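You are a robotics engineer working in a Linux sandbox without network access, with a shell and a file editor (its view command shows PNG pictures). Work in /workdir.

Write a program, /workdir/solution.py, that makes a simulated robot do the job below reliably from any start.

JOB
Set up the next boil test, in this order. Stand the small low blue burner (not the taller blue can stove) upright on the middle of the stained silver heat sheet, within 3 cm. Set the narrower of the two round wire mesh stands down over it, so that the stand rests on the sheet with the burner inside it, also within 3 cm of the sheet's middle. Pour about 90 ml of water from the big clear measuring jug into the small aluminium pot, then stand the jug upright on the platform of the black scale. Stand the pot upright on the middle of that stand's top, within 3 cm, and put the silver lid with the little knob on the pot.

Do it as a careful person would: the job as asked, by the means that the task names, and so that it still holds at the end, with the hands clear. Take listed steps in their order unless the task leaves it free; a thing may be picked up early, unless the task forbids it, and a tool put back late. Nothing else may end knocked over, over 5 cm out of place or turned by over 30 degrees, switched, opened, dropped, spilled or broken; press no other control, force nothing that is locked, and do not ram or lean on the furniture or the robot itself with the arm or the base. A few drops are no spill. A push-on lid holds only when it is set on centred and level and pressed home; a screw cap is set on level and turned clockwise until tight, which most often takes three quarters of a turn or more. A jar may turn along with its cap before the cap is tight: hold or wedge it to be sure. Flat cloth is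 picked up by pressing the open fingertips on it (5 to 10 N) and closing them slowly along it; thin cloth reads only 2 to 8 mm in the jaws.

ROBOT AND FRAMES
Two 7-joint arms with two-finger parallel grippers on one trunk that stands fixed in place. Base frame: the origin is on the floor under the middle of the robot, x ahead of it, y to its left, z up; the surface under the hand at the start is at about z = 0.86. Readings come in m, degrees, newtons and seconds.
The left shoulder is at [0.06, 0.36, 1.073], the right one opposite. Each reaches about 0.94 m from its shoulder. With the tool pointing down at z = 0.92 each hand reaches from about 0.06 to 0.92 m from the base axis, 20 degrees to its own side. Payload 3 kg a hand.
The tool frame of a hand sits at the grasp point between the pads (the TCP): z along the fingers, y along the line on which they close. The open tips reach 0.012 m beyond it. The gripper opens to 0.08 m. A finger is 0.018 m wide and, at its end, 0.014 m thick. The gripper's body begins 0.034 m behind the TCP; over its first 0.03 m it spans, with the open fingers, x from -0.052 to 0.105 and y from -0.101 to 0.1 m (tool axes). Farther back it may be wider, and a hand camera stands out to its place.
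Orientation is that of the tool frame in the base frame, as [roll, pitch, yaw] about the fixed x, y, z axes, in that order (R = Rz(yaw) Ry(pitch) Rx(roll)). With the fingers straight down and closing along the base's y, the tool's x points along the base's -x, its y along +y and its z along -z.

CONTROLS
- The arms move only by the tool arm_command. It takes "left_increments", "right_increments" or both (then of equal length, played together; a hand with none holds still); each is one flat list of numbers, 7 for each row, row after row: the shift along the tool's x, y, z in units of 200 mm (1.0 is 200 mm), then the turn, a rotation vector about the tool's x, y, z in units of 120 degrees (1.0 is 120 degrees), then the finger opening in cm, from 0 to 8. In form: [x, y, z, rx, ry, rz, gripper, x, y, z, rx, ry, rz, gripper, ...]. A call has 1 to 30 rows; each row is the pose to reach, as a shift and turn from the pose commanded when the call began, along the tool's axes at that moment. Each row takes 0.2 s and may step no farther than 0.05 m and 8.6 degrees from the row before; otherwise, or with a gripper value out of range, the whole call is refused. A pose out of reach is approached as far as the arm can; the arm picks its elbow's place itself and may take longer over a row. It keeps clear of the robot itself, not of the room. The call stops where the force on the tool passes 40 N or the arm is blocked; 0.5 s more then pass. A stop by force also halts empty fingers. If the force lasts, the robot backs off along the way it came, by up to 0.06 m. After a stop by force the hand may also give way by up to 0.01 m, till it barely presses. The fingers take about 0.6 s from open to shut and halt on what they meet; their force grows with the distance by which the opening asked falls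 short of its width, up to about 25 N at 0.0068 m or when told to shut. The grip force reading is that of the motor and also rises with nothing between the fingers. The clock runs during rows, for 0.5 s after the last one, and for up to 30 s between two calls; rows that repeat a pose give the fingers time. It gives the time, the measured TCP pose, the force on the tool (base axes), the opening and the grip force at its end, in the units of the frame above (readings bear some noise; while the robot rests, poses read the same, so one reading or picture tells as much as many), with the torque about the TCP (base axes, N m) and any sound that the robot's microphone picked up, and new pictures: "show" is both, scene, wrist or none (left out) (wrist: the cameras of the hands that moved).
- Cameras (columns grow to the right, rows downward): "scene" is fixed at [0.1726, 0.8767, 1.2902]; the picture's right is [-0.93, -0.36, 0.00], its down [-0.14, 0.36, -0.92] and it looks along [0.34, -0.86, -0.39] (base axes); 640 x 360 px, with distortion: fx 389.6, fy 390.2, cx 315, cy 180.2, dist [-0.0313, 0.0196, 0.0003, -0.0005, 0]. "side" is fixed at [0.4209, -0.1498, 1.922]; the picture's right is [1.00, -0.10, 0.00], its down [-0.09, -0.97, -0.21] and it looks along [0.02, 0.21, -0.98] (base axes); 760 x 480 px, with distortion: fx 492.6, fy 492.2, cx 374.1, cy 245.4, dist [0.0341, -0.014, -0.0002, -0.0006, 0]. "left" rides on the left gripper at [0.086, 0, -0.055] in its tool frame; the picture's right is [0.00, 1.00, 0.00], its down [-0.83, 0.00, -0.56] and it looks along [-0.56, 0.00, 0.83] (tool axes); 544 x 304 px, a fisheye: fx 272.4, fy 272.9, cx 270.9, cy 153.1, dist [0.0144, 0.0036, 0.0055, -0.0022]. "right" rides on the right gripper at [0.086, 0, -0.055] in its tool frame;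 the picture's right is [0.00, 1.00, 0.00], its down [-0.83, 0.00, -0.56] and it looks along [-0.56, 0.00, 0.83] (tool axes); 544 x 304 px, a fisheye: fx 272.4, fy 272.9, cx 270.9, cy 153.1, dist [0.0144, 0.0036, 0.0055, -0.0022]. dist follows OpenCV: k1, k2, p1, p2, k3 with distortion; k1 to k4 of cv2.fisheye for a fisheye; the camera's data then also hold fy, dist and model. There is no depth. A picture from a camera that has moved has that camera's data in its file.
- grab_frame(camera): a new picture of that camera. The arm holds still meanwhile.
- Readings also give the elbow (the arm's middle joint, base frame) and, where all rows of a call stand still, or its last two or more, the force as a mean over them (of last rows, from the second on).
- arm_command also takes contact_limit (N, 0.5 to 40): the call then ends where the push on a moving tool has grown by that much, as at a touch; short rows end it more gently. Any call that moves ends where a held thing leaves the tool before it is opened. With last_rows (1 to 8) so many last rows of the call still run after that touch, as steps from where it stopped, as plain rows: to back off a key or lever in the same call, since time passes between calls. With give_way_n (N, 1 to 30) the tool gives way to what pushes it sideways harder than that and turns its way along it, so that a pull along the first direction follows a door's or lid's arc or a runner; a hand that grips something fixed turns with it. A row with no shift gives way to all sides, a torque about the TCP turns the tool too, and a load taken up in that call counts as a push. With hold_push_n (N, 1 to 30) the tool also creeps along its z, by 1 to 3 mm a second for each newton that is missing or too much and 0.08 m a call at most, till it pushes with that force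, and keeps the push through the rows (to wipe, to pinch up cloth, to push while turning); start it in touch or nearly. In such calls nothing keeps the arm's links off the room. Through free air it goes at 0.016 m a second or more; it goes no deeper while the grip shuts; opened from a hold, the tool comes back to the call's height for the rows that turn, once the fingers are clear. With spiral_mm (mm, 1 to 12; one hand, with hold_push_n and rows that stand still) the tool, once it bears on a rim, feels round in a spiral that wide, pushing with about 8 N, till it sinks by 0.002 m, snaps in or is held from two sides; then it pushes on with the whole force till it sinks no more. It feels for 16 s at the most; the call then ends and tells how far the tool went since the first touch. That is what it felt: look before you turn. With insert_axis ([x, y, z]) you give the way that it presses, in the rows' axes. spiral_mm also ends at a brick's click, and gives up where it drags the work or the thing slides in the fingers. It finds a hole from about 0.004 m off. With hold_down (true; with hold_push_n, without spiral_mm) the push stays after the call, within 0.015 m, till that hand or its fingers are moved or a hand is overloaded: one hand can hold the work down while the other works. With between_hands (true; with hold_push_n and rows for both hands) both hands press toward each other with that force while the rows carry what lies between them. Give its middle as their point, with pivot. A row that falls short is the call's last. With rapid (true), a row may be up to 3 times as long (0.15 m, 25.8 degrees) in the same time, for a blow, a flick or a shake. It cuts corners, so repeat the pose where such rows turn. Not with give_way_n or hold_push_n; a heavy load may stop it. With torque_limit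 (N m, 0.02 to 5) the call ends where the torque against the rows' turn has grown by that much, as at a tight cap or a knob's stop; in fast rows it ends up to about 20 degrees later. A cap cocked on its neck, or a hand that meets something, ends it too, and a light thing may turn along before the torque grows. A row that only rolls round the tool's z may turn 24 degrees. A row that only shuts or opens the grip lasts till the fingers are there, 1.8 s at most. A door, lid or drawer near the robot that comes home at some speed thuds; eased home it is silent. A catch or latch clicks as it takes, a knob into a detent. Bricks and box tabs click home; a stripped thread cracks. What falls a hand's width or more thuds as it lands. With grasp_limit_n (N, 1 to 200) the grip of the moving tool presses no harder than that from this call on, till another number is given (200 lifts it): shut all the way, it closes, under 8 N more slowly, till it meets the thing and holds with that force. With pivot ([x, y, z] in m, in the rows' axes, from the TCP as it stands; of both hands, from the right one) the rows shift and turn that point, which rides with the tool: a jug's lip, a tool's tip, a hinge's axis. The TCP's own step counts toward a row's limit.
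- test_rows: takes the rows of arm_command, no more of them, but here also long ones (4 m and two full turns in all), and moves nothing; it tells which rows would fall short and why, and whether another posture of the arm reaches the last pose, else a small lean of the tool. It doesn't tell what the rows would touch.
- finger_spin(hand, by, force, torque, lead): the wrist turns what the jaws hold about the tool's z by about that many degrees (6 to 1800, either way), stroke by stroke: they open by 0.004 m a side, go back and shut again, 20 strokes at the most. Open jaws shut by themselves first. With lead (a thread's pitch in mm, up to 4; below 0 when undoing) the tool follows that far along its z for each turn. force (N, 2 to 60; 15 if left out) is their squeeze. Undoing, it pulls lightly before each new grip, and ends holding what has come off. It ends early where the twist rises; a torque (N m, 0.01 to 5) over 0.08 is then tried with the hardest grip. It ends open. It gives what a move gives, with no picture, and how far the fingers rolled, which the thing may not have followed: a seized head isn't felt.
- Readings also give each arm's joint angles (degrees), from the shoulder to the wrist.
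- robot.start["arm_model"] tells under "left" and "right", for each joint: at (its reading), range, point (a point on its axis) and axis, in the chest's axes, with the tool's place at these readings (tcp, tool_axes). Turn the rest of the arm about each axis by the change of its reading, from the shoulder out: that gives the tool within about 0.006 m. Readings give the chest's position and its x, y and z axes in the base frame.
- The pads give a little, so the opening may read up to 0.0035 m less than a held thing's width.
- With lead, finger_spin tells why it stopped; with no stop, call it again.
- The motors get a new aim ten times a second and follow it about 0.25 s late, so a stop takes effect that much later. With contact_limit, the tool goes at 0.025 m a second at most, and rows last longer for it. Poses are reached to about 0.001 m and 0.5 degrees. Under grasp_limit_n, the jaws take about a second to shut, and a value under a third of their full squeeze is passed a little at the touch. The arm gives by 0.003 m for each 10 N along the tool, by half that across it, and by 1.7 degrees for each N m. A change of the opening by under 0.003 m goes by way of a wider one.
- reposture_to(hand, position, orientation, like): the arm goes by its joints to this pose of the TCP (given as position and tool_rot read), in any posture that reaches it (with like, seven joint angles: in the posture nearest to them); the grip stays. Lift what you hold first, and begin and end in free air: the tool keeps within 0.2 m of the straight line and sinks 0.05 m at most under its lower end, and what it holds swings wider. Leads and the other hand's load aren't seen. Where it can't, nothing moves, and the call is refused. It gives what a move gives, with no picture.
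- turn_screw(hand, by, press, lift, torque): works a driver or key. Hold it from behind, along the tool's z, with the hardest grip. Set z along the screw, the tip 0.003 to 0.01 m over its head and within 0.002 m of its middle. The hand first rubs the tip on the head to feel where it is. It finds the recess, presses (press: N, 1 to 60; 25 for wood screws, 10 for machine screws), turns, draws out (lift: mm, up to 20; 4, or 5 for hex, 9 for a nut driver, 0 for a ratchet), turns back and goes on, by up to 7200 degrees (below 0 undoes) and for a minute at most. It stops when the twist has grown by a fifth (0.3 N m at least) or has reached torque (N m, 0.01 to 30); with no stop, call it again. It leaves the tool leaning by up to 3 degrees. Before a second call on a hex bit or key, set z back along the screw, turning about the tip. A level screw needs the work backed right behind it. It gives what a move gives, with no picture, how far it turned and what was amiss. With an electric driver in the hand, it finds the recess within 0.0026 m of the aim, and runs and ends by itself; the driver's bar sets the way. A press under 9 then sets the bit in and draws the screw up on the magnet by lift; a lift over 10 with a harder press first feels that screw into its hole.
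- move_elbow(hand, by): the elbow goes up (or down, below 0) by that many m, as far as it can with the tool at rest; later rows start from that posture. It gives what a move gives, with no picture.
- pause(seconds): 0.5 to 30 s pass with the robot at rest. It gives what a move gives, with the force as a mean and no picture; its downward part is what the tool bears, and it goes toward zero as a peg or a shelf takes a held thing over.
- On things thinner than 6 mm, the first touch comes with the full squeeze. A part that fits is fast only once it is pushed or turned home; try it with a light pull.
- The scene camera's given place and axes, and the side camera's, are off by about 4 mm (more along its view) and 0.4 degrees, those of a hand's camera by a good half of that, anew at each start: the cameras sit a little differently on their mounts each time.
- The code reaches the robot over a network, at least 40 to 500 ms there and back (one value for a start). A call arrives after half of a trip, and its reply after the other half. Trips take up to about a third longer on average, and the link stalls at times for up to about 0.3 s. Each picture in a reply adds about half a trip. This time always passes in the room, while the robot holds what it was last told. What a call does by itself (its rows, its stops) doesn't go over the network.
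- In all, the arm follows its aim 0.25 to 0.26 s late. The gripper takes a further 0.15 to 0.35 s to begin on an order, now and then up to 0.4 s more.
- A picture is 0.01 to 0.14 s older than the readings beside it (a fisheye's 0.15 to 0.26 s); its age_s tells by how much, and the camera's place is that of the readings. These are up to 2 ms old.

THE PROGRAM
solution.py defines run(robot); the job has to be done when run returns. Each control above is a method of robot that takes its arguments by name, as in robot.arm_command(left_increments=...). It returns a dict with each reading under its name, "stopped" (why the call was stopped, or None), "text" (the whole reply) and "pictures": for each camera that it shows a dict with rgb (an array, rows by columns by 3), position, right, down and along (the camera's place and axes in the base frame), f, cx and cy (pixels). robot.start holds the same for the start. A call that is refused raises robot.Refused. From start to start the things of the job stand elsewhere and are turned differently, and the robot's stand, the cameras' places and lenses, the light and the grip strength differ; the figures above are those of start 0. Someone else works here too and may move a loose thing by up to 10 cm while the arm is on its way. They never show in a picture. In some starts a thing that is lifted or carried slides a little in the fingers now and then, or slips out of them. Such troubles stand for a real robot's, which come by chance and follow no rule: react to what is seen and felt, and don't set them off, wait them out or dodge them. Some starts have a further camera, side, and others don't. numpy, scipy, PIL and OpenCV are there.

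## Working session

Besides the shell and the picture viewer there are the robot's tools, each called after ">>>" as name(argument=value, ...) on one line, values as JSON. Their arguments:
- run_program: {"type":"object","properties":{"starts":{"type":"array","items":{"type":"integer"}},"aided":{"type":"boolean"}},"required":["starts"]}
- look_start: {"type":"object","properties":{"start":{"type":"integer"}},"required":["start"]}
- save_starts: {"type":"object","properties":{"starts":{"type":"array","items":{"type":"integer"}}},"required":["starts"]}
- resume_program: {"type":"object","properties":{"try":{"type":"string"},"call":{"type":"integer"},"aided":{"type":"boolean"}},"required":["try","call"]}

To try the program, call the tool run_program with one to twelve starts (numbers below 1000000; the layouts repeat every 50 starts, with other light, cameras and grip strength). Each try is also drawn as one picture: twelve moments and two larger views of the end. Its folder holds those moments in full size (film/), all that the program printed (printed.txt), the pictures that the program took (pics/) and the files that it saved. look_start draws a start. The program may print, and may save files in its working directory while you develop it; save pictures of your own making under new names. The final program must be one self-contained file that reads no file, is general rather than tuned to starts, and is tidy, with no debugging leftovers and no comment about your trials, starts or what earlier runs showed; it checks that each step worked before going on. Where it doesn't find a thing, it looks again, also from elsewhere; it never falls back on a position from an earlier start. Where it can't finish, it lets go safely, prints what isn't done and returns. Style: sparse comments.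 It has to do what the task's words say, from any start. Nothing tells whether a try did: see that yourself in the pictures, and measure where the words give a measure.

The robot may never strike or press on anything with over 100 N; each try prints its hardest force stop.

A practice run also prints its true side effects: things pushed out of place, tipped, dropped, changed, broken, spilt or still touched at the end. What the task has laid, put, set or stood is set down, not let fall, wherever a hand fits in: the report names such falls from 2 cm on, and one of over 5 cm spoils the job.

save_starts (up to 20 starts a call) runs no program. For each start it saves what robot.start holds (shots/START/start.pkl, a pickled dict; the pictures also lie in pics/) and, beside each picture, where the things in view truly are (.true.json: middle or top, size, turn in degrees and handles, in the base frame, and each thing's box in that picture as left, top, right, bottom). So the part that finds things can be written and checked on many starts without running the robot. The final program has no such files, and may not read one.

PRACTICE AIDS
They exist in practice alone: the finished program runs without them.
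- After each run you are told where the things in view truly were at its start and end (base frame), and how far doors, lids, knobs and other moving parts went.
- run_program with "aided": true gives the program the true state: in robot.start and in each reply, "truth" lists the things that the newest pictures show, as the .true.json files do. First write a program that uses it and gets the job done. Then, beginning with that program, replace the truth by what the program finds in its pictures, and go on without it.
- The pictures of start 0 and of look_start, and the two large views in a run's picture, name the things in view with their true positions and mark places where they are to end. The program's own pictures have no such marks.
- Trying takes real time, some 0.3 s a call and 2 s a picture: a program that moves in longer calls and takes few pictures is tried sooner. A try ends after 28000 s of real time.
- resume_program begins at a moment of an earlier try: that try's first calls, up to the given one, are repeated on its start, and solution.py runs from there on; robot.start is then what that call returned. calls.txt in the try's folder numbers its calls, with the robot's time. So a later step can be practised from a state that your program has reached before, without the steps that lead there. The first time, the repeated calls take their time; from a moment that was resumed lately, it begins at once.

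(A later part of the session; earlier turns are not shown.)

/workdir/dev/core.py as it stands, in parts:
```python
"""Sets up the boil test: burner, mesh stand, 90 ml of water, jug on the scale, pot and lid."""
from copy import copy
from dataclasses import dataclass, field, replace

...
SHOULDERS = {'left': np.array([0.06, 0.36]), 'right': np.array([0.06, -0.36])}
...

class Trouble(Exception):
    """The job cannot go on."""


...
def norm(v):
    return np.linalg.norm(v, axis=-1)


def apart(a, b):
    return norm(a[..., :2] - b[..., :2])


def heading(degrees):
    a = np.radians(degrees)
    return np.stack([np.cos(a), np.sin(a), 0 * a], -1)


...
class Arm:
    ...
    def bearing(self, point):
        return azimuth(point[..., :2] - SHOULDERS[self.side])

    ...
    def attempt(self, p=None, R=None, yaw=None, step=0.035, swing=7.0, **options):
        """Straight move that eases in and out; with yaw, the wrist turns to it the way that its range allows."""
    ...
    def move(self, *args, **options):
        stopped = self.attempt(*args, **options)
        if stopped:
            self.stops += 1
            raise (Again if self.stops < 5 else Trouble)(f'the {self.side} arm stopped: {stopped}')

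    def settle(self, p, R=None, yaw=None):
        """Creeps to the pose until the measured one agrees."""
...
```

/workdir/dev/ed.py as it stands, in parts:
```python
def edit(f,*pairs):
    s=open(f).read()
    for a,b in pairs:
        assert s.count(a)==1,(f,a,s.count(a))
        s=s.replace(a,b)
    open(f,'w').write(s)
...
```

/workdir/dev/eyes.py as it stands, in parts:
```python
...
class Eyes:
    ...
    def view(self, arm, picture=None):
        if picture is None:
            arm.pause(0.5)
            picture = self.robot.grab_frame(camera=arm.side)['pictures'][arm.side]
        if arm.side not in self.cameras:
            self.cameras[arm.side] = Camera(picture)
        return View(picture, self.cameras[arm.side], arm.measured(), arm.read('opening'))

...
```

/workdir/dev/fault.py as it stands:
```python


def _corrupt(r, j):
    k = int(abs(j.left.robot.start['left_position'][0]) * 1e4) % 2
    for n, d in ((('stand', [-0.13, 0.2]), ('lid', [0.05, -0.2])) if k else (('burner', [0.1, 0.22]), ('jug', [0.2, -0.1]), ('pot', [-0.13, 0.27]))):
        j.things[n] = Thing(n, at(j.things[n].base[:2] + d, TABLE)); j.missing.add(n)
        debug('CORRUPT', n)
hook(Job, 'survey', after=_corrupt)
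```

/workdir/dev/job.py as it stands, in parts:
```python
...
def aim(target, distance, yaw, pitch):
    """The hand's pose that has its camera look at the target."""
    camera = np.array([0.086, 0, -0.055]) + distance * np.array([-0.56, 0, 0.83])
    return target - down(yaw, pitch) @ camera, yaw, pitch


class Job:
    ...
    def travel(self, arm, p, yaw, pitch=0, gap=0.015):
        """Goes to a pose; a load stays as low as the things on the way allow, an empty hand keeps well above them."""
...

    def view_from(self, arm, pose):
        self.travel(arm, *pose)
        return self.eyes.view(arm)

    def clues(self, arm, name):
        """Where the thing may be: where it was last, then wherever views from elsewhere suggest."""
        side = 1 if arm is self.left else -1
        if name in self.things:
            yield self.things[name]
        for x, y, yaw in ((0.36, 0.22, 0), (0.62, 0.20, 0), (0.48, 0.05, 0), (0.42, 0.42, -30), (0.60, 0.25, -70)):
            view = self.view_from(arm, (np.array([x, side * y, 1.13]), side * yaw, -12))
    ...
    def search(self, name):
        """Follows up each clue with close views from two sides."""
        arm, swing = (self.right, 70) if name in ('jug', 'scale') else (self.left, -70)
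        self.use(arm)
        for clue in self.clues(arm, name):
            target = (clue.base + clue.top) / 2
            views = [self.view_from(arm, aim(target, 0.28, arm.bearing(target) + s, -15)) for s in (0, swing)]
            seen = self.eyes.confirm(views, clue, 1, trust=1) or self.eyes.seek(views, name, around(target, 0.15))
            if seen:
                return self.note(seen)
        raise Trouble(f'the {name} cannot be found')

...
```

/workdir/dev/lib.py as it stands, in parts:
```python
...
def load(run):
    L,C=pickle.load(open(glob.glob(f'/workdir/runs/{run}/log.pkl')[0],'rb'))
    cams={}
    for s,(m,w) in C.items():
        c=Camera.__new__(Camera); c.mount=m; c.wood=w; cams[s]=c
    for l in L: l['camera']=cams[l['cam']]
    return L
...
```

```bash
cd /workdir/dev; cat fit.py eyes.py
```

```text
# Models of the things: curves and patches that a picture has to show

@dataclass
class Cue:
    kind: str
    weight: float
    points: np.ndarray
    along: np.ndarray = None
    facing: bool = False


def circle(kind, weight, r, z, arc=None, across=None, count=36):
    """A level ring, or an oval with across; an arc (from, to) is counted from the side nearest the camera."""
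    a = np.linspace(*arc, count // 2) if arc else np.arange(count) * 360 / count
    size = np.array([r, across or r, 0])
    return Cue(kind, weight, heading(a) * size + z * UP, heading(a + 90) * size / r, arc is not None)


def lines(kind, weight, ends, count=8):
    ends = np.array(ends, float)
    share = (np.arange(count)[:, None, None] + 0.5) / count
    way = ends[:, 1] - ends[:, 0]
    return Cue(kind, weight, (ends[:, 0] + share * way).reshape(-1, 3), np.tile(way / norm(way)[:, None], (count, 1)))


def both_sides(a, b):
    return [(a, b), (np.multiply(a, [1, -1, 1]), np.multiply(b, [1, -1, 1]))]


def border(corners, z):
    corners = [(x, y, z) for x, y in corners]
    return list(zip(corners, corners[1:] + corners[:1]))


def graduations(*marks):
    """Level strokes on the jug's wall: (height, from, to), in degrees from its handle."""
    points = [(0.0503 + 0.058 * z) * heading(np.arange(start, end, 2.0)) + z * UP for z, start, end in marks]
    return Cue('ink', 1, np.concatenate(points))


def jug_model(poured):
    level = 0.0438 - 0.000125 * poured
    return [circle('tint', 2, 0.0513, level, count=48), circle('tint', 1, 0.0505, 0.004, (-75, 75)),
            circle('grey', 1, 0.04, level, count=16), circle('faint', 1, 0.0586, 0.145, count=48)]


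SHEET_CORNERS = [(-0.119, 0.180), (-0.119, -0.189), (0.118, -0.137), (0.118, -0.022), (0.056, 0.180)]
SCALE_CORNERS = [(0.058, 0.060), (-0.107, 0.060), (-0.107, -0.060), (0.058, -0.060)]
DISPLAY_CORNERS = [(-0.067, 0.026), (-0.091, 0.026), (-0.091, -0.026), (-0.067, -0.026)]
YAW = np.array([0, 0, 0, 1, 0, 0])
PATCHES = ('grey', 'wood', 'blue', 'brown', 'black', 'ink', 'wiry', 'airy')

MODELS = {
    'sheet': [lines('edge', 2, border(SHEET_CORNERS, 0), 12),
              lines('grey', 1, border(np.multiply(SHEET_CORNERS, 0.9), 0)),
              lines('wood', 1, border(np.multiply(SHEET_CORNERS, 1.1), 0))],
    'scale': [lines('edge', 1, border(SCALE_CORNERS, -0.002)), lines('edge', 1, border(DISPLAY_CORNERS, -0.002), 4),
              lines('grey', 1, border(np.multiply(SCALE_CORNERS, 0.85), 0)),
              lines('wood', 1, border(np.multiply(SCALE_CORNERS, 1.4), -0.018))],
    'burner': [circle('edge', 1.5, 0.0247, 0.0195), circle('edge', 2, 0.0147, 0.022),
               circle('edge', 0.5, 0.0239, 0.001, (-70, 70)), circle('blue', 0.3, 0.0235, 0.008, (-50, 50), count=12),
               circle('black', 0.6, 0.010, 0.021, count=10), circle('grey', 0.5, 0.020, 0.021, count=12)],
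    'lid': [circle('edge', 2.5, 0.0337, 0.0032), circle('edge', 0.7, 0.0068, 0.0193, (70, 290)),
            circle('grey', 0.7, 0.027, 0.004, count=16), circle('brown', 1, 0.003, 0.02, count=6)],
    'pot': [circle('bright', 2, 0.0322, 0.058, count=60), circle('brink', 2.5, 0.0313, 0.058, count=60),
            circle('edge', 0.5, 0.0321, 0.0003, (-70, 70)), circle('grey', 1, 0.025, 0.058, count=12)],
    'stand': [circle('line', 1, 0.0351, 0.0007, across=0.0274, count=48),
              circle('line', 1, 0.0346, 0.0123, across=0.0270, count=48),
              circle('line', 1, 0.0340, 0.0240, across=0.0269, count=48),
              circle('line', 1, 0.0335, 0.0357, across=0.0267, count=48),
              *(circle(kind, 0.7, 0.03, z, count=10) for kind in ('wiry', 'airy') for z in (0.008, 0.028))],
    'jug': jug_model(0),
}
HANDLES = {
    'pot': [lines('edge', 1, both_sides((0.035, 0.0044, 0.0453), (0.0477, 0.0044, 0.0414))),
            lines('edge', 1, both_sides((0.0477, 0.0044, 0.0414), (0.0498, 0.0044, 0.0253))),
            lines('edge', 0.5, both_sides((0.0498, 0.0044, 0.0253), (0.035, 0.0044, 0.0189)))],
    'jug': [lines('haze', 2, both_sides((0.060, 0.0115, 0.134), (0.090, 0.0115, 0.134))),
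            lines('haze', 1, both_sides((0.0914, 0.0115, 0.10), (0.0904, 0.0111, 0.04))),
            lines('haze', 1, both_sides((0.1007, 0.0097, 0.12), (0.0985, 0.0086, 0.04))),
            lines('faint', 1, both_sides((-0.070, 0.006, 0.145), (-0.048, 0.034, 0.145))),
            graduations(*((z, -111, -93) for z in (0.0677, 0.095, 0.1212)),
                        *((z, -111, -100) for z in (0.0527, 0.0815, 0.1085))),
            graduations((0.0677, -90, -77), (0.095, -90, -77), (0.1212, -90, -67))],
}


def response(view, kind, uv, across):
    """How well the picture shows the cue at these pixels, from 0 to 1."""
    if kind in ('grey', 'wood'):
        grey = np.clip(-sample(view.red, uv) / 0.12 - 0.8, 0, 1)
        return grey if kind == 'grey' else 1 - grey
    if kind == 'blue':
        return np.clip(sample(view.blue, uv) / 0.25 - 1, 0, 1)
    if kind == 'brown':
        return np.clip(-sample(view.blue, uv) / 0.1 - 0.3, 0, 1)
    if kind == 'black':
        return np.clip(-sample(view.light, uv) / 0.4 - 0.7, 0, 1)
    if kind == 'ink':
        return np.clip(sample(view.ink, uv) / 0.02, 0, 1)
    if kind == 'wiry':
        return np.clip(sample(view.wiry, uv) / 0.015, 0, 1)
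    if kind == 'airy':
        return np.clip(1.5 - sample(view.solid, uv) / 0.2, 0, 1)
    lengthwise = across[..., ::-1] * [1, -1]
    if kind in ('edge', 'haze', 'tint'):
        image = {'edge': view.colour, 'haze': view.haze, 'tint': view.tint}[kind]
        step, rough = (norm(np.atleast_3d(sample(image, uv + d) - sample(image, uv - d))) for d in (across, lengthwise))
        value = np.maximum(step - rough, 0)
    elif kind == 'brink':
        value = np.maximum(sample(view.light, uv - across) - sample(view.light, uv + across), 0) / 0.1
    else:
        image = {'bright': view.light, 'line': -view.light, 'faint': view.light - 3 * view.red}[kind]
        middle = sample(image, uv)
        a, b, c, d = (middle - sample(image, uv + k * way) for way in (across, lengthwise) for k in (-1.6, 1.6))
        value = np.maximum(a + b - (0.5 if kind == 'bright' else 1) * abs(a - b) - 0.5 * abs(c + d), 0) / 0.04
    return value / (1 + value)


def score(views, cues, poses, reach=1.0):
    """Geometric mean of the cues' responses for each pose: x, y, z, yaw, and leans about x and y."""
    lean = Rotation.from_rotvec(np.pad(poses[:, 4:], ((0, 0), (0, 1))), degrees=True).as_matrix()
    total = 0
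    for cue in cues:
        shown, seen = 0.008, 0.08
        for view in views:
            yaw = azimuth(np.einsum('kji,kj->ki', lean, view.origin - poses[:, :3])) if cue.facing else poses[:, 3]
            upright = np.stack([heading(yaw), heading(yaw + 90), np.broadcast_to(UP, (len(poses), 3))], 1)
            axes = upright @ lean.transpose(0, 2, 1)
            points = poses[:, None, :3] + cue.points @ axes
            uv = view.project(points)
            across = None
            if cue.kind not in PATCHES:
                way = view.project(points + 1e-4 * cue.along @ axes) - uv
                across = reach * way[..., ::-1] * [1, -1] / (norm(way)[..., None] + 1e-12)
            visible = sample(view.free, uv)
            shown += (visible * response(view, cue.kind, uv, across)).mean(1)
            seen += visible.mean(1)
        total += cue.weight * np.log(shown / seen + 0.03)
    return np.exp(total / sum(cue.weight for cue in cues))


def refine(views, cues, pose, spread, rounds=10, pull=0.0):
    """Best pose near the given one, and its score; spread is the doubt in its numbers, pull holds it near."""
    random = np.random.default_rng(0)
    free = np.flatnonzero(spread)
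    cover = np.diag(np.square(spread)[free])
    best = np.array(pose, float)
    for k in range(rounds):
        poses = np.tile(best, (60 * len(free) + (500 if k == 0 else 0), 1))
        poses[1:, free] = random.multivariate_normal(best[free], cover, len(poses) - 1)
        scores = score(views, cues, poses, 2.0 if k < 2 else 1.4)
        scores *= np.exp(-pull * np.square((poses - pose)[:, free] / np.take(spread, free)).sum(1))
        top = poses[np.argsort(-scores)[:6 * len(free)]]
        gaps = (top - top[0])[:, free]
        best, cover = top[0], 0.25 * cover + 0.75 * gaps.T @ gaps / len(gaps)
    return best, scores.max()


SCANS = {'sheet': (0.02, 15, 360), 'scale': (0.012, 15, 360), 'stand': (0.003, 30, 180), 'burner': (0.004, 1, 1),
         'lid': (0.003, 1, 1), 'pot': (0.004, 1, 1), 'jug': (0.005, 1, 1)}


def detect(views, cues, scan, spots):
    """Best pose of the thing near any of the spots, and its score."""
    step, turn_step, period = scan
    poses = np.concatenate([np.pad(spots, ((0, 0), (0, 3))) + yaw * YAW for yaw in range(0, period, turn_step)])
    patches = [c for c in cues if c.kind in PATCHES]
    rough = np.concatenate([score(views, patches, part) for part in np.array_split(poses, len(poses) // 5000 + 1)])
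    poses = poses[np.argsort(-rough)[:max(3000, len(poses) // 20)]]
    spread = np.array([0.6 * step, 0.6 * step, 0, 0.5 * turn_step * (period > 1), 0, 0])
    poses = poses[np.argsort(-score(views, cues, poses, 2.0))[:200]]
    poses = np.tile(poses, (10, 1)) + 0.7 * spread * np.random.default_rng(0).normal(size=(10 * len(poses), 6))
    poses = poses[np.argsort(-score(views, cues, poses, 2.0))]
    found = []
    while len(poses) and len(found) < 3:
        found.append(refine(views, cues, poses[0], 0.7 * spread, 7))
        poses = poses[norm(poses[:, :2] - poses[0, :2]) > 0.015]
    return max(found, key=lambda f: f[1])


# Finding things

SURE = {'sheet': 0.7, 'scale': 0.7, 'burner': 0.57, 'lid': 0.6, 'pot': 0.55, 'stand': 0.44, 'jug': 0.49}
BENCH = np.array([[0.15, -0.6], [0.92, 0.65]])


def around(point, reach):
    return point[:2] + np.array([[-reach], [reach]])


class Eyes:
    def __init__(self, robot):
        self.robot = robot
        self.cameras = {}
        self.models = dict(MODELS)
        self.sheet = None

    def view(self, arm, picture=None):
        if picture is None:
            arm.pause(0.5)
            picture = self.robot.grab_frame(camera=arm.side)['pictures'][arm.side]
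        if arm.side not in self.cameras:
            self.cameras[arm.side] = Camera(picture)
        return View(picture, self.cameras[arm.side], arm.measured(), arm.read('opening'))

    def inset(self, points):
        """How far the points lie inside the sheet's border."""
        corners = np.pad(SHEET_CORNERS, ((0, 0), (0, 1))) @ self.sheet.axes.T + self.sheet.base
        polygon = corners[:, :2].astype(np.float32)
        return np.array([cv2.pointPolygonTest(polygon, (float(p[0]), float(p[1])), True) for p in points])

    def surface(self, points):
        return np.where(self.inset(points) > 0, SHEET, TABLE)

    def fit(self, views, thing, spread, pull=0.0):
        pose, sure = refine(views, self.models[thing.name], thing.pose, spread, pull=pull)
        return posed(thing.name, pose), sure

    def confirm(self, views, thing, strict=0.8, trust=1.4):
        """The thing, if it is at about the place expected."""
        spin = {'stand': 6, 'sheet': 2, 'scale': 2}.get(thing.name, 0)
        seen, sure = self.fit(views, thing, [0.003, 0.003, 0, spin, 0, 0])
        if sure > strict * SURE[thing.name] and apart(seen.base, thing.base) < 0.008:
            return self.orient(views, seen, trust)
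        return None

    def seek(self, views, name, area=BENCH, yaw=0.0, strict=1.0):
        """The thing, wherever it stands within the area and in good sight of a view."""
        z = {'sheet': SHEET, 'scale': PLATFORM}.get(name, TABLE + 0.001)
        spots = np.stack(np.meshgrid(*(np.arange(*span, SCANS[name][0]) for span in area.T), z), -1).reshape(-1, 3)
        _, r, h = COLUMNS[name][0]
        hull = spots[:, None] + np.concatenate([ring(r, 0, 6), ring(r, h, 6)])
        spots = spots[np.any([(v.shows(hull) > 0.7) & (norm(spots - v.origin) < 0.6) for v in views], 0)]
        if not len(spots):
            return None
        pose = detect(views, self.models[name], SCANS[name], spots)[0]
        if name in HANDLES:
            pose[3] = yaw
        if name not in ('sheet', 'scale'):
            pose[2] = self.surface([pose])[0]
        return self.confirm(views, posed(name, pose), strict, trust=1)

    def orient(self, views, thing, trust):
        """Turns the thing to where its handle shows; trust favours the heading that it is thought to have."""
        if thing.name not in HANDLES:
            return thing
        if thing.name == 'pot':
            views = [v.without(thing.base + ring(0.0345, 0.058)) for v in views]
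        turns = np.arange(-180, 180, 1.0)
        poses = thing.pose + np.outer(turns, YAW)
        scores = score(views, HANDLES[thing.name], poses, 1.4)
        best = np.argmax(scores * np.where(abs(turns) < 20, trust, 1))
        return posed(thing.name, poses[best]) if scores[best] > (0.27 if thing.name == 'pot' else 0.2) else thing

    def held(self, view, thing):
        """The thing as it hangs in the hand; it counts as sunk or leaning only if that fits clearly better."""
        spin = 3 * (thing.name == 'stand')
        fits = [self.fit([view], replace(thing, base=thing.base - sunk * UP), [0.002, 0.002, 0.003, spin, 0, 0], 0.008)
                for sunk in (0, 0.011, 0.022)]
        if thing.name != 'jug':
            fits.append(self.fit([view], fits[0][0], [0.004, 0.004, 0.005, spin, 5, 5], 0.002))
        seen, sure = max(fits, key=lambda fit: fit[1] * (1.18 if fit is fits[0] else 1))
        return seen if sure > 0.8 * SURE[thing.name] else None

    def bare(self, views, spots):
        """Which spots some view shows as empty wood."""
        poses = np.pad(spots, ((0, 0), (0, 3)))
        patch = Cue('wood', 1, np.concatenate([ring(r, 0, 16) for r in (0.015, 0.03, 0.045)]))
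        return np.max([score([v], [patch], poses) for v in views], 0) > 0.93
```

```bash
cd /workdir/runs; for s in 51 57; do echo == $s; grep -n -i "reach\|stopped\|search\|clue" 026_start$s/dbg.txt | head -30; cat 026_start$s/printed.txt | tail -10; done
```

```text
== 51
32:53/142 == search burner
33:88/173 pic 8 view_from<search<g
34:92/180 pic 9 view_from<search<g
38:99/191 pic 10 view_from<clues<search
41:104/200 pic 11 view_from<search<g
42:108/207 pic 12 view_from<search<g
44:108/207 == search jug
45:119/219 pic 13 view_from<search<g
46:124/226 pic 14 view_from<search<g
50:131/238 pic 15 view_from<clues<search
54:137/247 pic 16 view_from<search<g
55:142/253 pic 17 view_from<search<g
57:142/253 == search pot
58:154/266 pic 18 view_from<search<g
59:158/273 pic 19 view_from<search<g
63:165/283 pic 20 view_from<clues<search
66:170/291 pic 21 view_from<clues<search
69:173/295 REACH time: 173.1 left_position: [0.7171, 0.1319, 1.1322] left_tool_rot: [-179.9, -14.2, 163.1] left_wrist_force: [-0.6, -0.3, 0.3] left_moment: [-0.03, -0.01, 0.01] left_opening: 0.0801 left_finger_force: 
70:173/295 SETBACK the left arm stopped: fell short 
71:173/295 == search pot
72:179/305 pic 22 view_from<search<g
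73:184/312 pic 23 view_from<search<g
77:190/324 pic 24 view_from<clues<search
80:195/332 pic 25 view_from<clues<search
83:198/336 REACH time: 197.9 left_position: [0.7189, 0.1322, 1.1251] left_tool_rot: [-179.9, -14.6, 163.5] left_wrist_force: [-0.4, 0.1, 0.8] left_moment: [-0.02, -0.02, -0.01] left_opening: 0.0801 left_finger_force: 
84:198/336 SETBACK the left arm stopped: fell short 
85:198/336 == search pot
86:204/348 pic 26 view_from<search<g
87:208/356 pic 27 view_from<search<g
91:215/369 pic 28 view_from<clues<search
Trying again: the left arm stopped: fell short
Trying again: the left arm stopped: fell short
Trying again: the left arm stopped: fell short
Trying again: the left arm stopped: fell short
Stopped: the left arm stopped: fell short
Not done: moving the pot aside; the burner on the sheet; the stand over the burner; the water in the pot; the jug on the scale; the pot on the stand; the lid on the pot; finding the pot again
Water poured, by weight: 0 ml
278/470 end water 0.0 setbacks ['the left arm stopped: fell short ', 'the left arm stopped: fell short ', 'the left arm stopped: fell short ', 'the left arm stopped: fell short REGRIP']
== 57
32:54/164 == search burner
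33:89/192 pic 8 view_from<search<g
34:94/198 pic 9 view_from<search<g
38:101/208 pic 10 view_from<clues<search
41:109/222 pic 11 view_from<search<g
42:113/230 pic 12 view_from<search<g
44:113/230 == search jug
45:125/245 pic 13 view_from<search<g
46:130/252 pic 14 view_from<search<g
50:137/264 pic 15 view_from<clues<search
54:143/274 pic 16 view_from<search<g
55:148/280 pic 17 view_from<search<g
57:148/281 == search pot
58:160/295 pic 18 view_from<search<g
59:165/301 pic 19 view_from<search<g
63:172/311 pic 20 view_from<clues<search
66:177/319 pic 21 view_from<clues<search
70:180/324 REACH time: 180.4 left_position: [0.707, 0.102, 1.132] left_tool_rot: [179.9, -14.1, 162.1] left_wrist_force: [-0.5, 0.4, 0.3] left_moment: [0.01, -0.01, 0.03] left_opening: 0.0796 left_finger_force: 0.1 le
71:180/324 SETBACK the left arm stopped: fell short 
72:180/324 == search pot
73:187/333 pic 22 view_from<search<g
74:192/339 pic 23 view_from<search<g
78:198/351 pic 24 view_from<clues<search
81:204/361 pic 25 view_from<clues<search
84:207/366 REACH time: 206.6 left_position: [0.7088, 0.1039, 1.1294] left_tool_rot: [-179.8, -14.2, 162.6] left_wrist_force: [-0.2, 0.4, 1.5] left_moment: [-0.06, -0.06, 0.02] left_opening: 0.0796 left_finger_force: 0
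85:207/366 SETBACK the left arm stopped: fell short 
86:207/366 == search pot
87:213/376 pic 26 view_from<search<g
88:218/385 pic 27 view_from<search<g
92:225/399 pic 28 view_from<clues<search
Trying again: the left arm stopped: fell short
Trying again: the left arm stopped: fell short
Trying again: the left arm stopped: fell short
Trying again: the left arm stopped: fell short
Stopped: the left arm stopped: fell short
Not done: moving the pot aside; the burner on the sheet; the stand over the burner; the water in the pot; the jug on the scale; the pot on the stand; the lid on the pot; finding the pot again
Water poured, by weight: 0 ml
291/512 end water 0.0 setbacks ['the left arm stopped: fell short ', 'the left arm stopped: fell short ', 'the left arm stopped: fell short ', 'the left arm stopped: fell short REGRIP']
```

```bash
cd /workdir/dev; cat p22.py; sed -n 60,72p ../runs/026_start51/dbg.txt | cut -c1-250; python3 - <<'E'
import pickle, numpy as np
C=pickle.load(open('/workdir/runs/026_start51/calls.pkl','rb'))
for k,kw,r in C:
    if 'out of reach' in r.get('text',''):
        print(r['text']); break
S=pickle.load(open('/workdir/shots/0/start.pkl','rb')) if __import__('os').path.exists('/workdir/shots/0/start.pkl') else None
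print(S['arm_model']['left'])
E
python3 p22.py 026_start51 160 176 pot
```

```text
from lib import *
run,t0,t1,name=sys.argv[1],float(sys.argv[2]),float(sys.argv[3]),sys.argv[4]; side=sys.argv[5] if len(sys.argv)>5 else 'left'
for k,kw,r in pickle.load(open(f'/workdir/runs/{run}/calls.pkl','rb')):
    if 'time' in r and t0<=r['time']<=t1 and side+'_position' in r:
        j=[(x['centre'],x['yaw'],x.get('tilt')) for x in r.get('truth') or [] if x['name']==NAMES[name]]
        print(r['time'],k[:5],len(kw.get(side+'_increments',[]))//7,r[side+'_position'],r[side+'_opening'],r[side+'_finger_force'],j,(r['stopped'] or '')[:20])
158/273   fit pot 0.21 shift [ 27.8 -51.9   0. ] err [-102.9  217.6   -1.7] -35d tilt 0 
158/273   seek pot
158/276   fit pot 0.30 shift [-0.8  0.8  0. ] err [ 11.9 125.1   0.3] -35d tilt 0 
165/283 pic 20 view_from<clues<search
165/283   seek pot
165/284   fit pot 0.33 shift [ 0.6 -1.6  0. ] err [-259.8 -313.8   -1.7] -35d tilt 0 
170/291 pic 21 view_from<clues<search
170/291   seek pot
170/292   fit pot 0.67 shift [-0.7  0.3  0. ] err [-0.4 -1.3  0.3] -35d tilt 0 
173/295 REACH time: 173.1 left_position: [0.7171, 0.1319, 1.1322] left_tool_rot: [-179.9, -14.2, 163.1] left_wrist_force: [-0.6, -0.3, 0.3] left_moment: [-0.03, -0.01, 0.01] left_opening: 0.0801 left_finger_force: 
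173/295 SETBACK the left arm stopped: fell short 
173/295 == search pot
179/305 pic 22 view_from<search<g
time: 173.1
left_position: [0.7171, 0.1319, 1.1322]
left_tool_rot: [-179.9, -14.2, 163.1]
left_wrist_force: [-0.6, -0.3, 0.3]
left_moment: [-0.03, -0.01, 0.01]
left_opening: 0.0801
left_finger_force: 0.1
left_joint angles: [12.7, 55.8, 25.6, 22.3, -19.9, 117.8, 6.1]
left_elbow: [0.3447, 0.2565, 1.1884]
left hand out of reach, approached as far as the arm can: row 5 (row 5: the arm is stretched; short by 0.009 m and 1.0 degrees)
right_position: [0.3588, -0.4218, 1.1599]
right_tool_rot: [180.0, 0.1, -180.0]
right_wrist_force: [0.5, 0.5, 0.1]
right_moment: [0.0, 0.0, 0.0]
right_opening: 0.0802
right_finger_force: 0.1
right_joint angles: [-0.6, -47.7, -8.2, 146.6, -6.1, 80.8, -5.2]
right_elbow: [-0.1193, -0.3695, 1.3473]
left joints allow a turn about the tool's z of: [220.0, -110.0]
chest position: [-0.0002, 0.0001, 1.0731]
chest axes: [[1.0, 0.0, 0.0001], [0.0, 1.0, -0.0001], [-0.0001, 0.0001, 1.0]]
{'at': [3.47, -19.44, 5.47, 119.3, 1.84, 80.07, 8.3], 'range': [[-164.0, 164.0], [-99.0, 99.0], [-164.0, 164.0], [6.0, 174.0], [-164.0, 164.0], [-33.0, 179.0], [-209.0, 119.0]], 'point': [[0.06, 0.36, 0.0], [0.06, 0.36, 0.0], [-0.045, 0.3664, 0.298], [0.0319, 0.3538, 0.3253], [0.4198, 0.2944, 0.3403], [0.4198, 0.2944, 0.3403], [0.5069, 0.2817, 0.2332]], 'axis': [[0.0, 0.0, -1.0], [0.0606, 0.9982, 0.0], [0.3322, -0.0202, -0.943], [0.1501, 0.9882, 0.0317], [-0.9746, 0.1425, 0.1726], [0.1447, 0.9895, 0.0], [0.0001, 0.0, 1.0]], 'slides': [False, False, False, False, False, False, False], 'tcp': [0.5069, 0.2817, 0.1332], 'tool_axes': [[-1.0, 0.0003, 0.0001], [0.0003, 1.0, 0.0], [-0.0001, 0.0, -1.0]]}
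164.1 arm_c 13 [0.3619, 0.2196, 1.1306] 0.0801 0.0 [([0.761, 0.113, 0.891], -90.0, 0)] 
165.2 pause 0 [0.3616, 0.2195, 1.1305] 0.0801 0.1 [([0.761, 0.113, 0.891], -90.0, 0)] 
169.0 arm_c 10 [0.6186, 0.2003, 1.1285] 0.0801 0.0 [([0.761, 0.113, 0.891], -90.0, 0)] 
170.1 pause 0 [0.6186, 0.2005, 1.1286] 0.0801 0.1 [([0.761, 0.113, 0.891], -90.0, 0)] 
173.1 arm_c 6 [0.7171, 0.1319, 1.1322] 0.0801 0.1 [([0.761, 0.113, 0.891], -90.0, 0)] 
175.7 arm_c 10 [0.6015, 0.3832, 1.1309] 0.0801 0.0 [([0.761, 0.113, 0.891], -90.0, 0)] 
```

```bash
cd /workdir/dev; python3 - <<'E'
import re,glob,numpy as np
seen=set()
for f in sorted(glob.glob('/workdir/runs/*/dbg.txt')):
    for l in open(f):
        m=re.search(r'MOVED (.*?) \[(.*?)\] -> \[(.*?)\] (\S+)',l)
        if m:
            a=np.array(eval('['+m[2]+']'));b=np.array(eval('['+m[3]+']'))
            d=np.linalg.norm((a-b)[:2])
            if d>0.02 and abs(a[2]-b[2])<0.004:
                st=f.split('/')[-2].split('start')[1]
                k=(st,m[1])
                if k in seen: continue
                seen.add(k)
                print(f.split('/')[-2],m[1],a[:2],b[:2],round(d,3),'reachL',round(np.linalg.norm(a[:2]-[0.06,0.36]),3),round(np.linalg.norm(b[:2]-[0.06,0.36]),3))
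E
```

```text
014_start1 aluminium pot [0.761 0.113] [0.723 0.151] 0.054 reachL 0.743 0.695
018_start26 small mesh pot stand [0.689 0.218] [0.632 0.27 ] 0.077 reachL 0.645 0.579
018_start35 aluminium pot [0.761 0.163] [0.689 0.219] 0.091 reachL 0.728 0.645
021_start31 aluminium pot lid [0.405 0.165] [0.438 0.244] 0.086 reachL 0.396 0.395
022_start11 small blue burner [0.465 0.1  ] [0.53  0.088] 0.066 reachL 0.481 0.543
023_start19 aluminium pot [0.711 0.063] [0.622 0.047] 0.09 reachL 0.716 0.643
023_start27 aluminium pot lid [0.438 0.458] [0.416 0.361] 0.099 reachL 0.39 0.356
024_start36 small blue burner [0.477 0.281] [0.51  0.358] 0.084 reachL 0.424 0.45
024_start39 aluminium pot lid [0.355 0.444] [0.416 0.497] 0.081 reachL 0.307 0.381
025_start51 aluminium pot [0.761 0.113] [0.679 0.157] 0.093 reachL 0.743 0.651
025_start52 small blue burner [0.481 0.351] [0.53  0.396] 0.067 reachL 0.421 0.471
025_start53 aluminium pot [0.711 0.113] [0.65  0.174] 0.086 reachL 0.696 0.619
025_start71 aluminium pot [0.711 0.163] [0.653 0.126] 0.069 reachL 0.68 0.637
025_start72 small mesh pot stand [0.639 0.118] [0.586 0.185] 0.085 reachL 0.628 0.554
025_start84 aluminium pot [0.661 0.113] [0.598 0.138] 0.068 reachL 0.65 0.582
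```

```bash
cd /workdir/dev; cp core.py old/core_026.py; cp job.py old/job_026.py; cat ed.py; python3 - <<'E'
from ed import *
edit('core.py',
("""class Trouble(Exception):""", '''class OutOfReach(Again):
    """The arm went as far as it could."""


class Trouble(Exception):'''),
("""        stopped = self.attempt(*args, **options)
        if stopped:
            self.stops += 1
""", """        stopped = self.attempt(*args, **options)
        if stopped == 'fell short':
            raise OutOfReach(f'the {self.side} arm fell short')
        if stopped:
            self.stops += 1
"""),
("from copy import copy\n", "from contextlib import suppress\nfrom copy import copy\n"))
edit('job.py',
("""    def view_from(self, arm, pose):
        self.travel(arm, *pose)
        return self.eyes.view(arm)
""", """    def view_from(self, arm, pose):
        with suppress(OutOfReach):
            self.travel(arm, *pose)
        return self.eyes.view(arm)

    def close_view(self, arm, target, swing):
        p, yaw, pitch = aim(target, 0.28, arm.bearing(target) + swing, -15)
        reach = apart(p, SHOULDERS[arm.side])
        return self.view_from(arm, (p + (np.clip(reach, 0.3, 0.67) - reach) * heading(arm.bearing(p)), yaw, pitch))
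"""),
("""            views = [self.view_from(arm, aim(target, 0.28, arm.bearing(target) + s, -15)) for s in (0, swing)]
""", """            views = [self.close_view(arm, target, s) for s in (0, swing)]
"""))
E
awk 'length>120' core.py view.py fit.py eyes.py job.py; ./mk.sh aid.py fault.py
```

```text
def edit(f,*pairs):
    s=open(f).read()
    for a,b in pairs:
        assert s.count(a)==1,(f,a,s.count(a))
        s=s.replace(a,b)
    open(f,'w').write(s)
def cut(f,a,b,new):
    s=open(f).read(); i=s.index(a); j=s.index(b,i); open(f,'w').write(s[:i]+new+s[j:])
1350 ../solution.py
```

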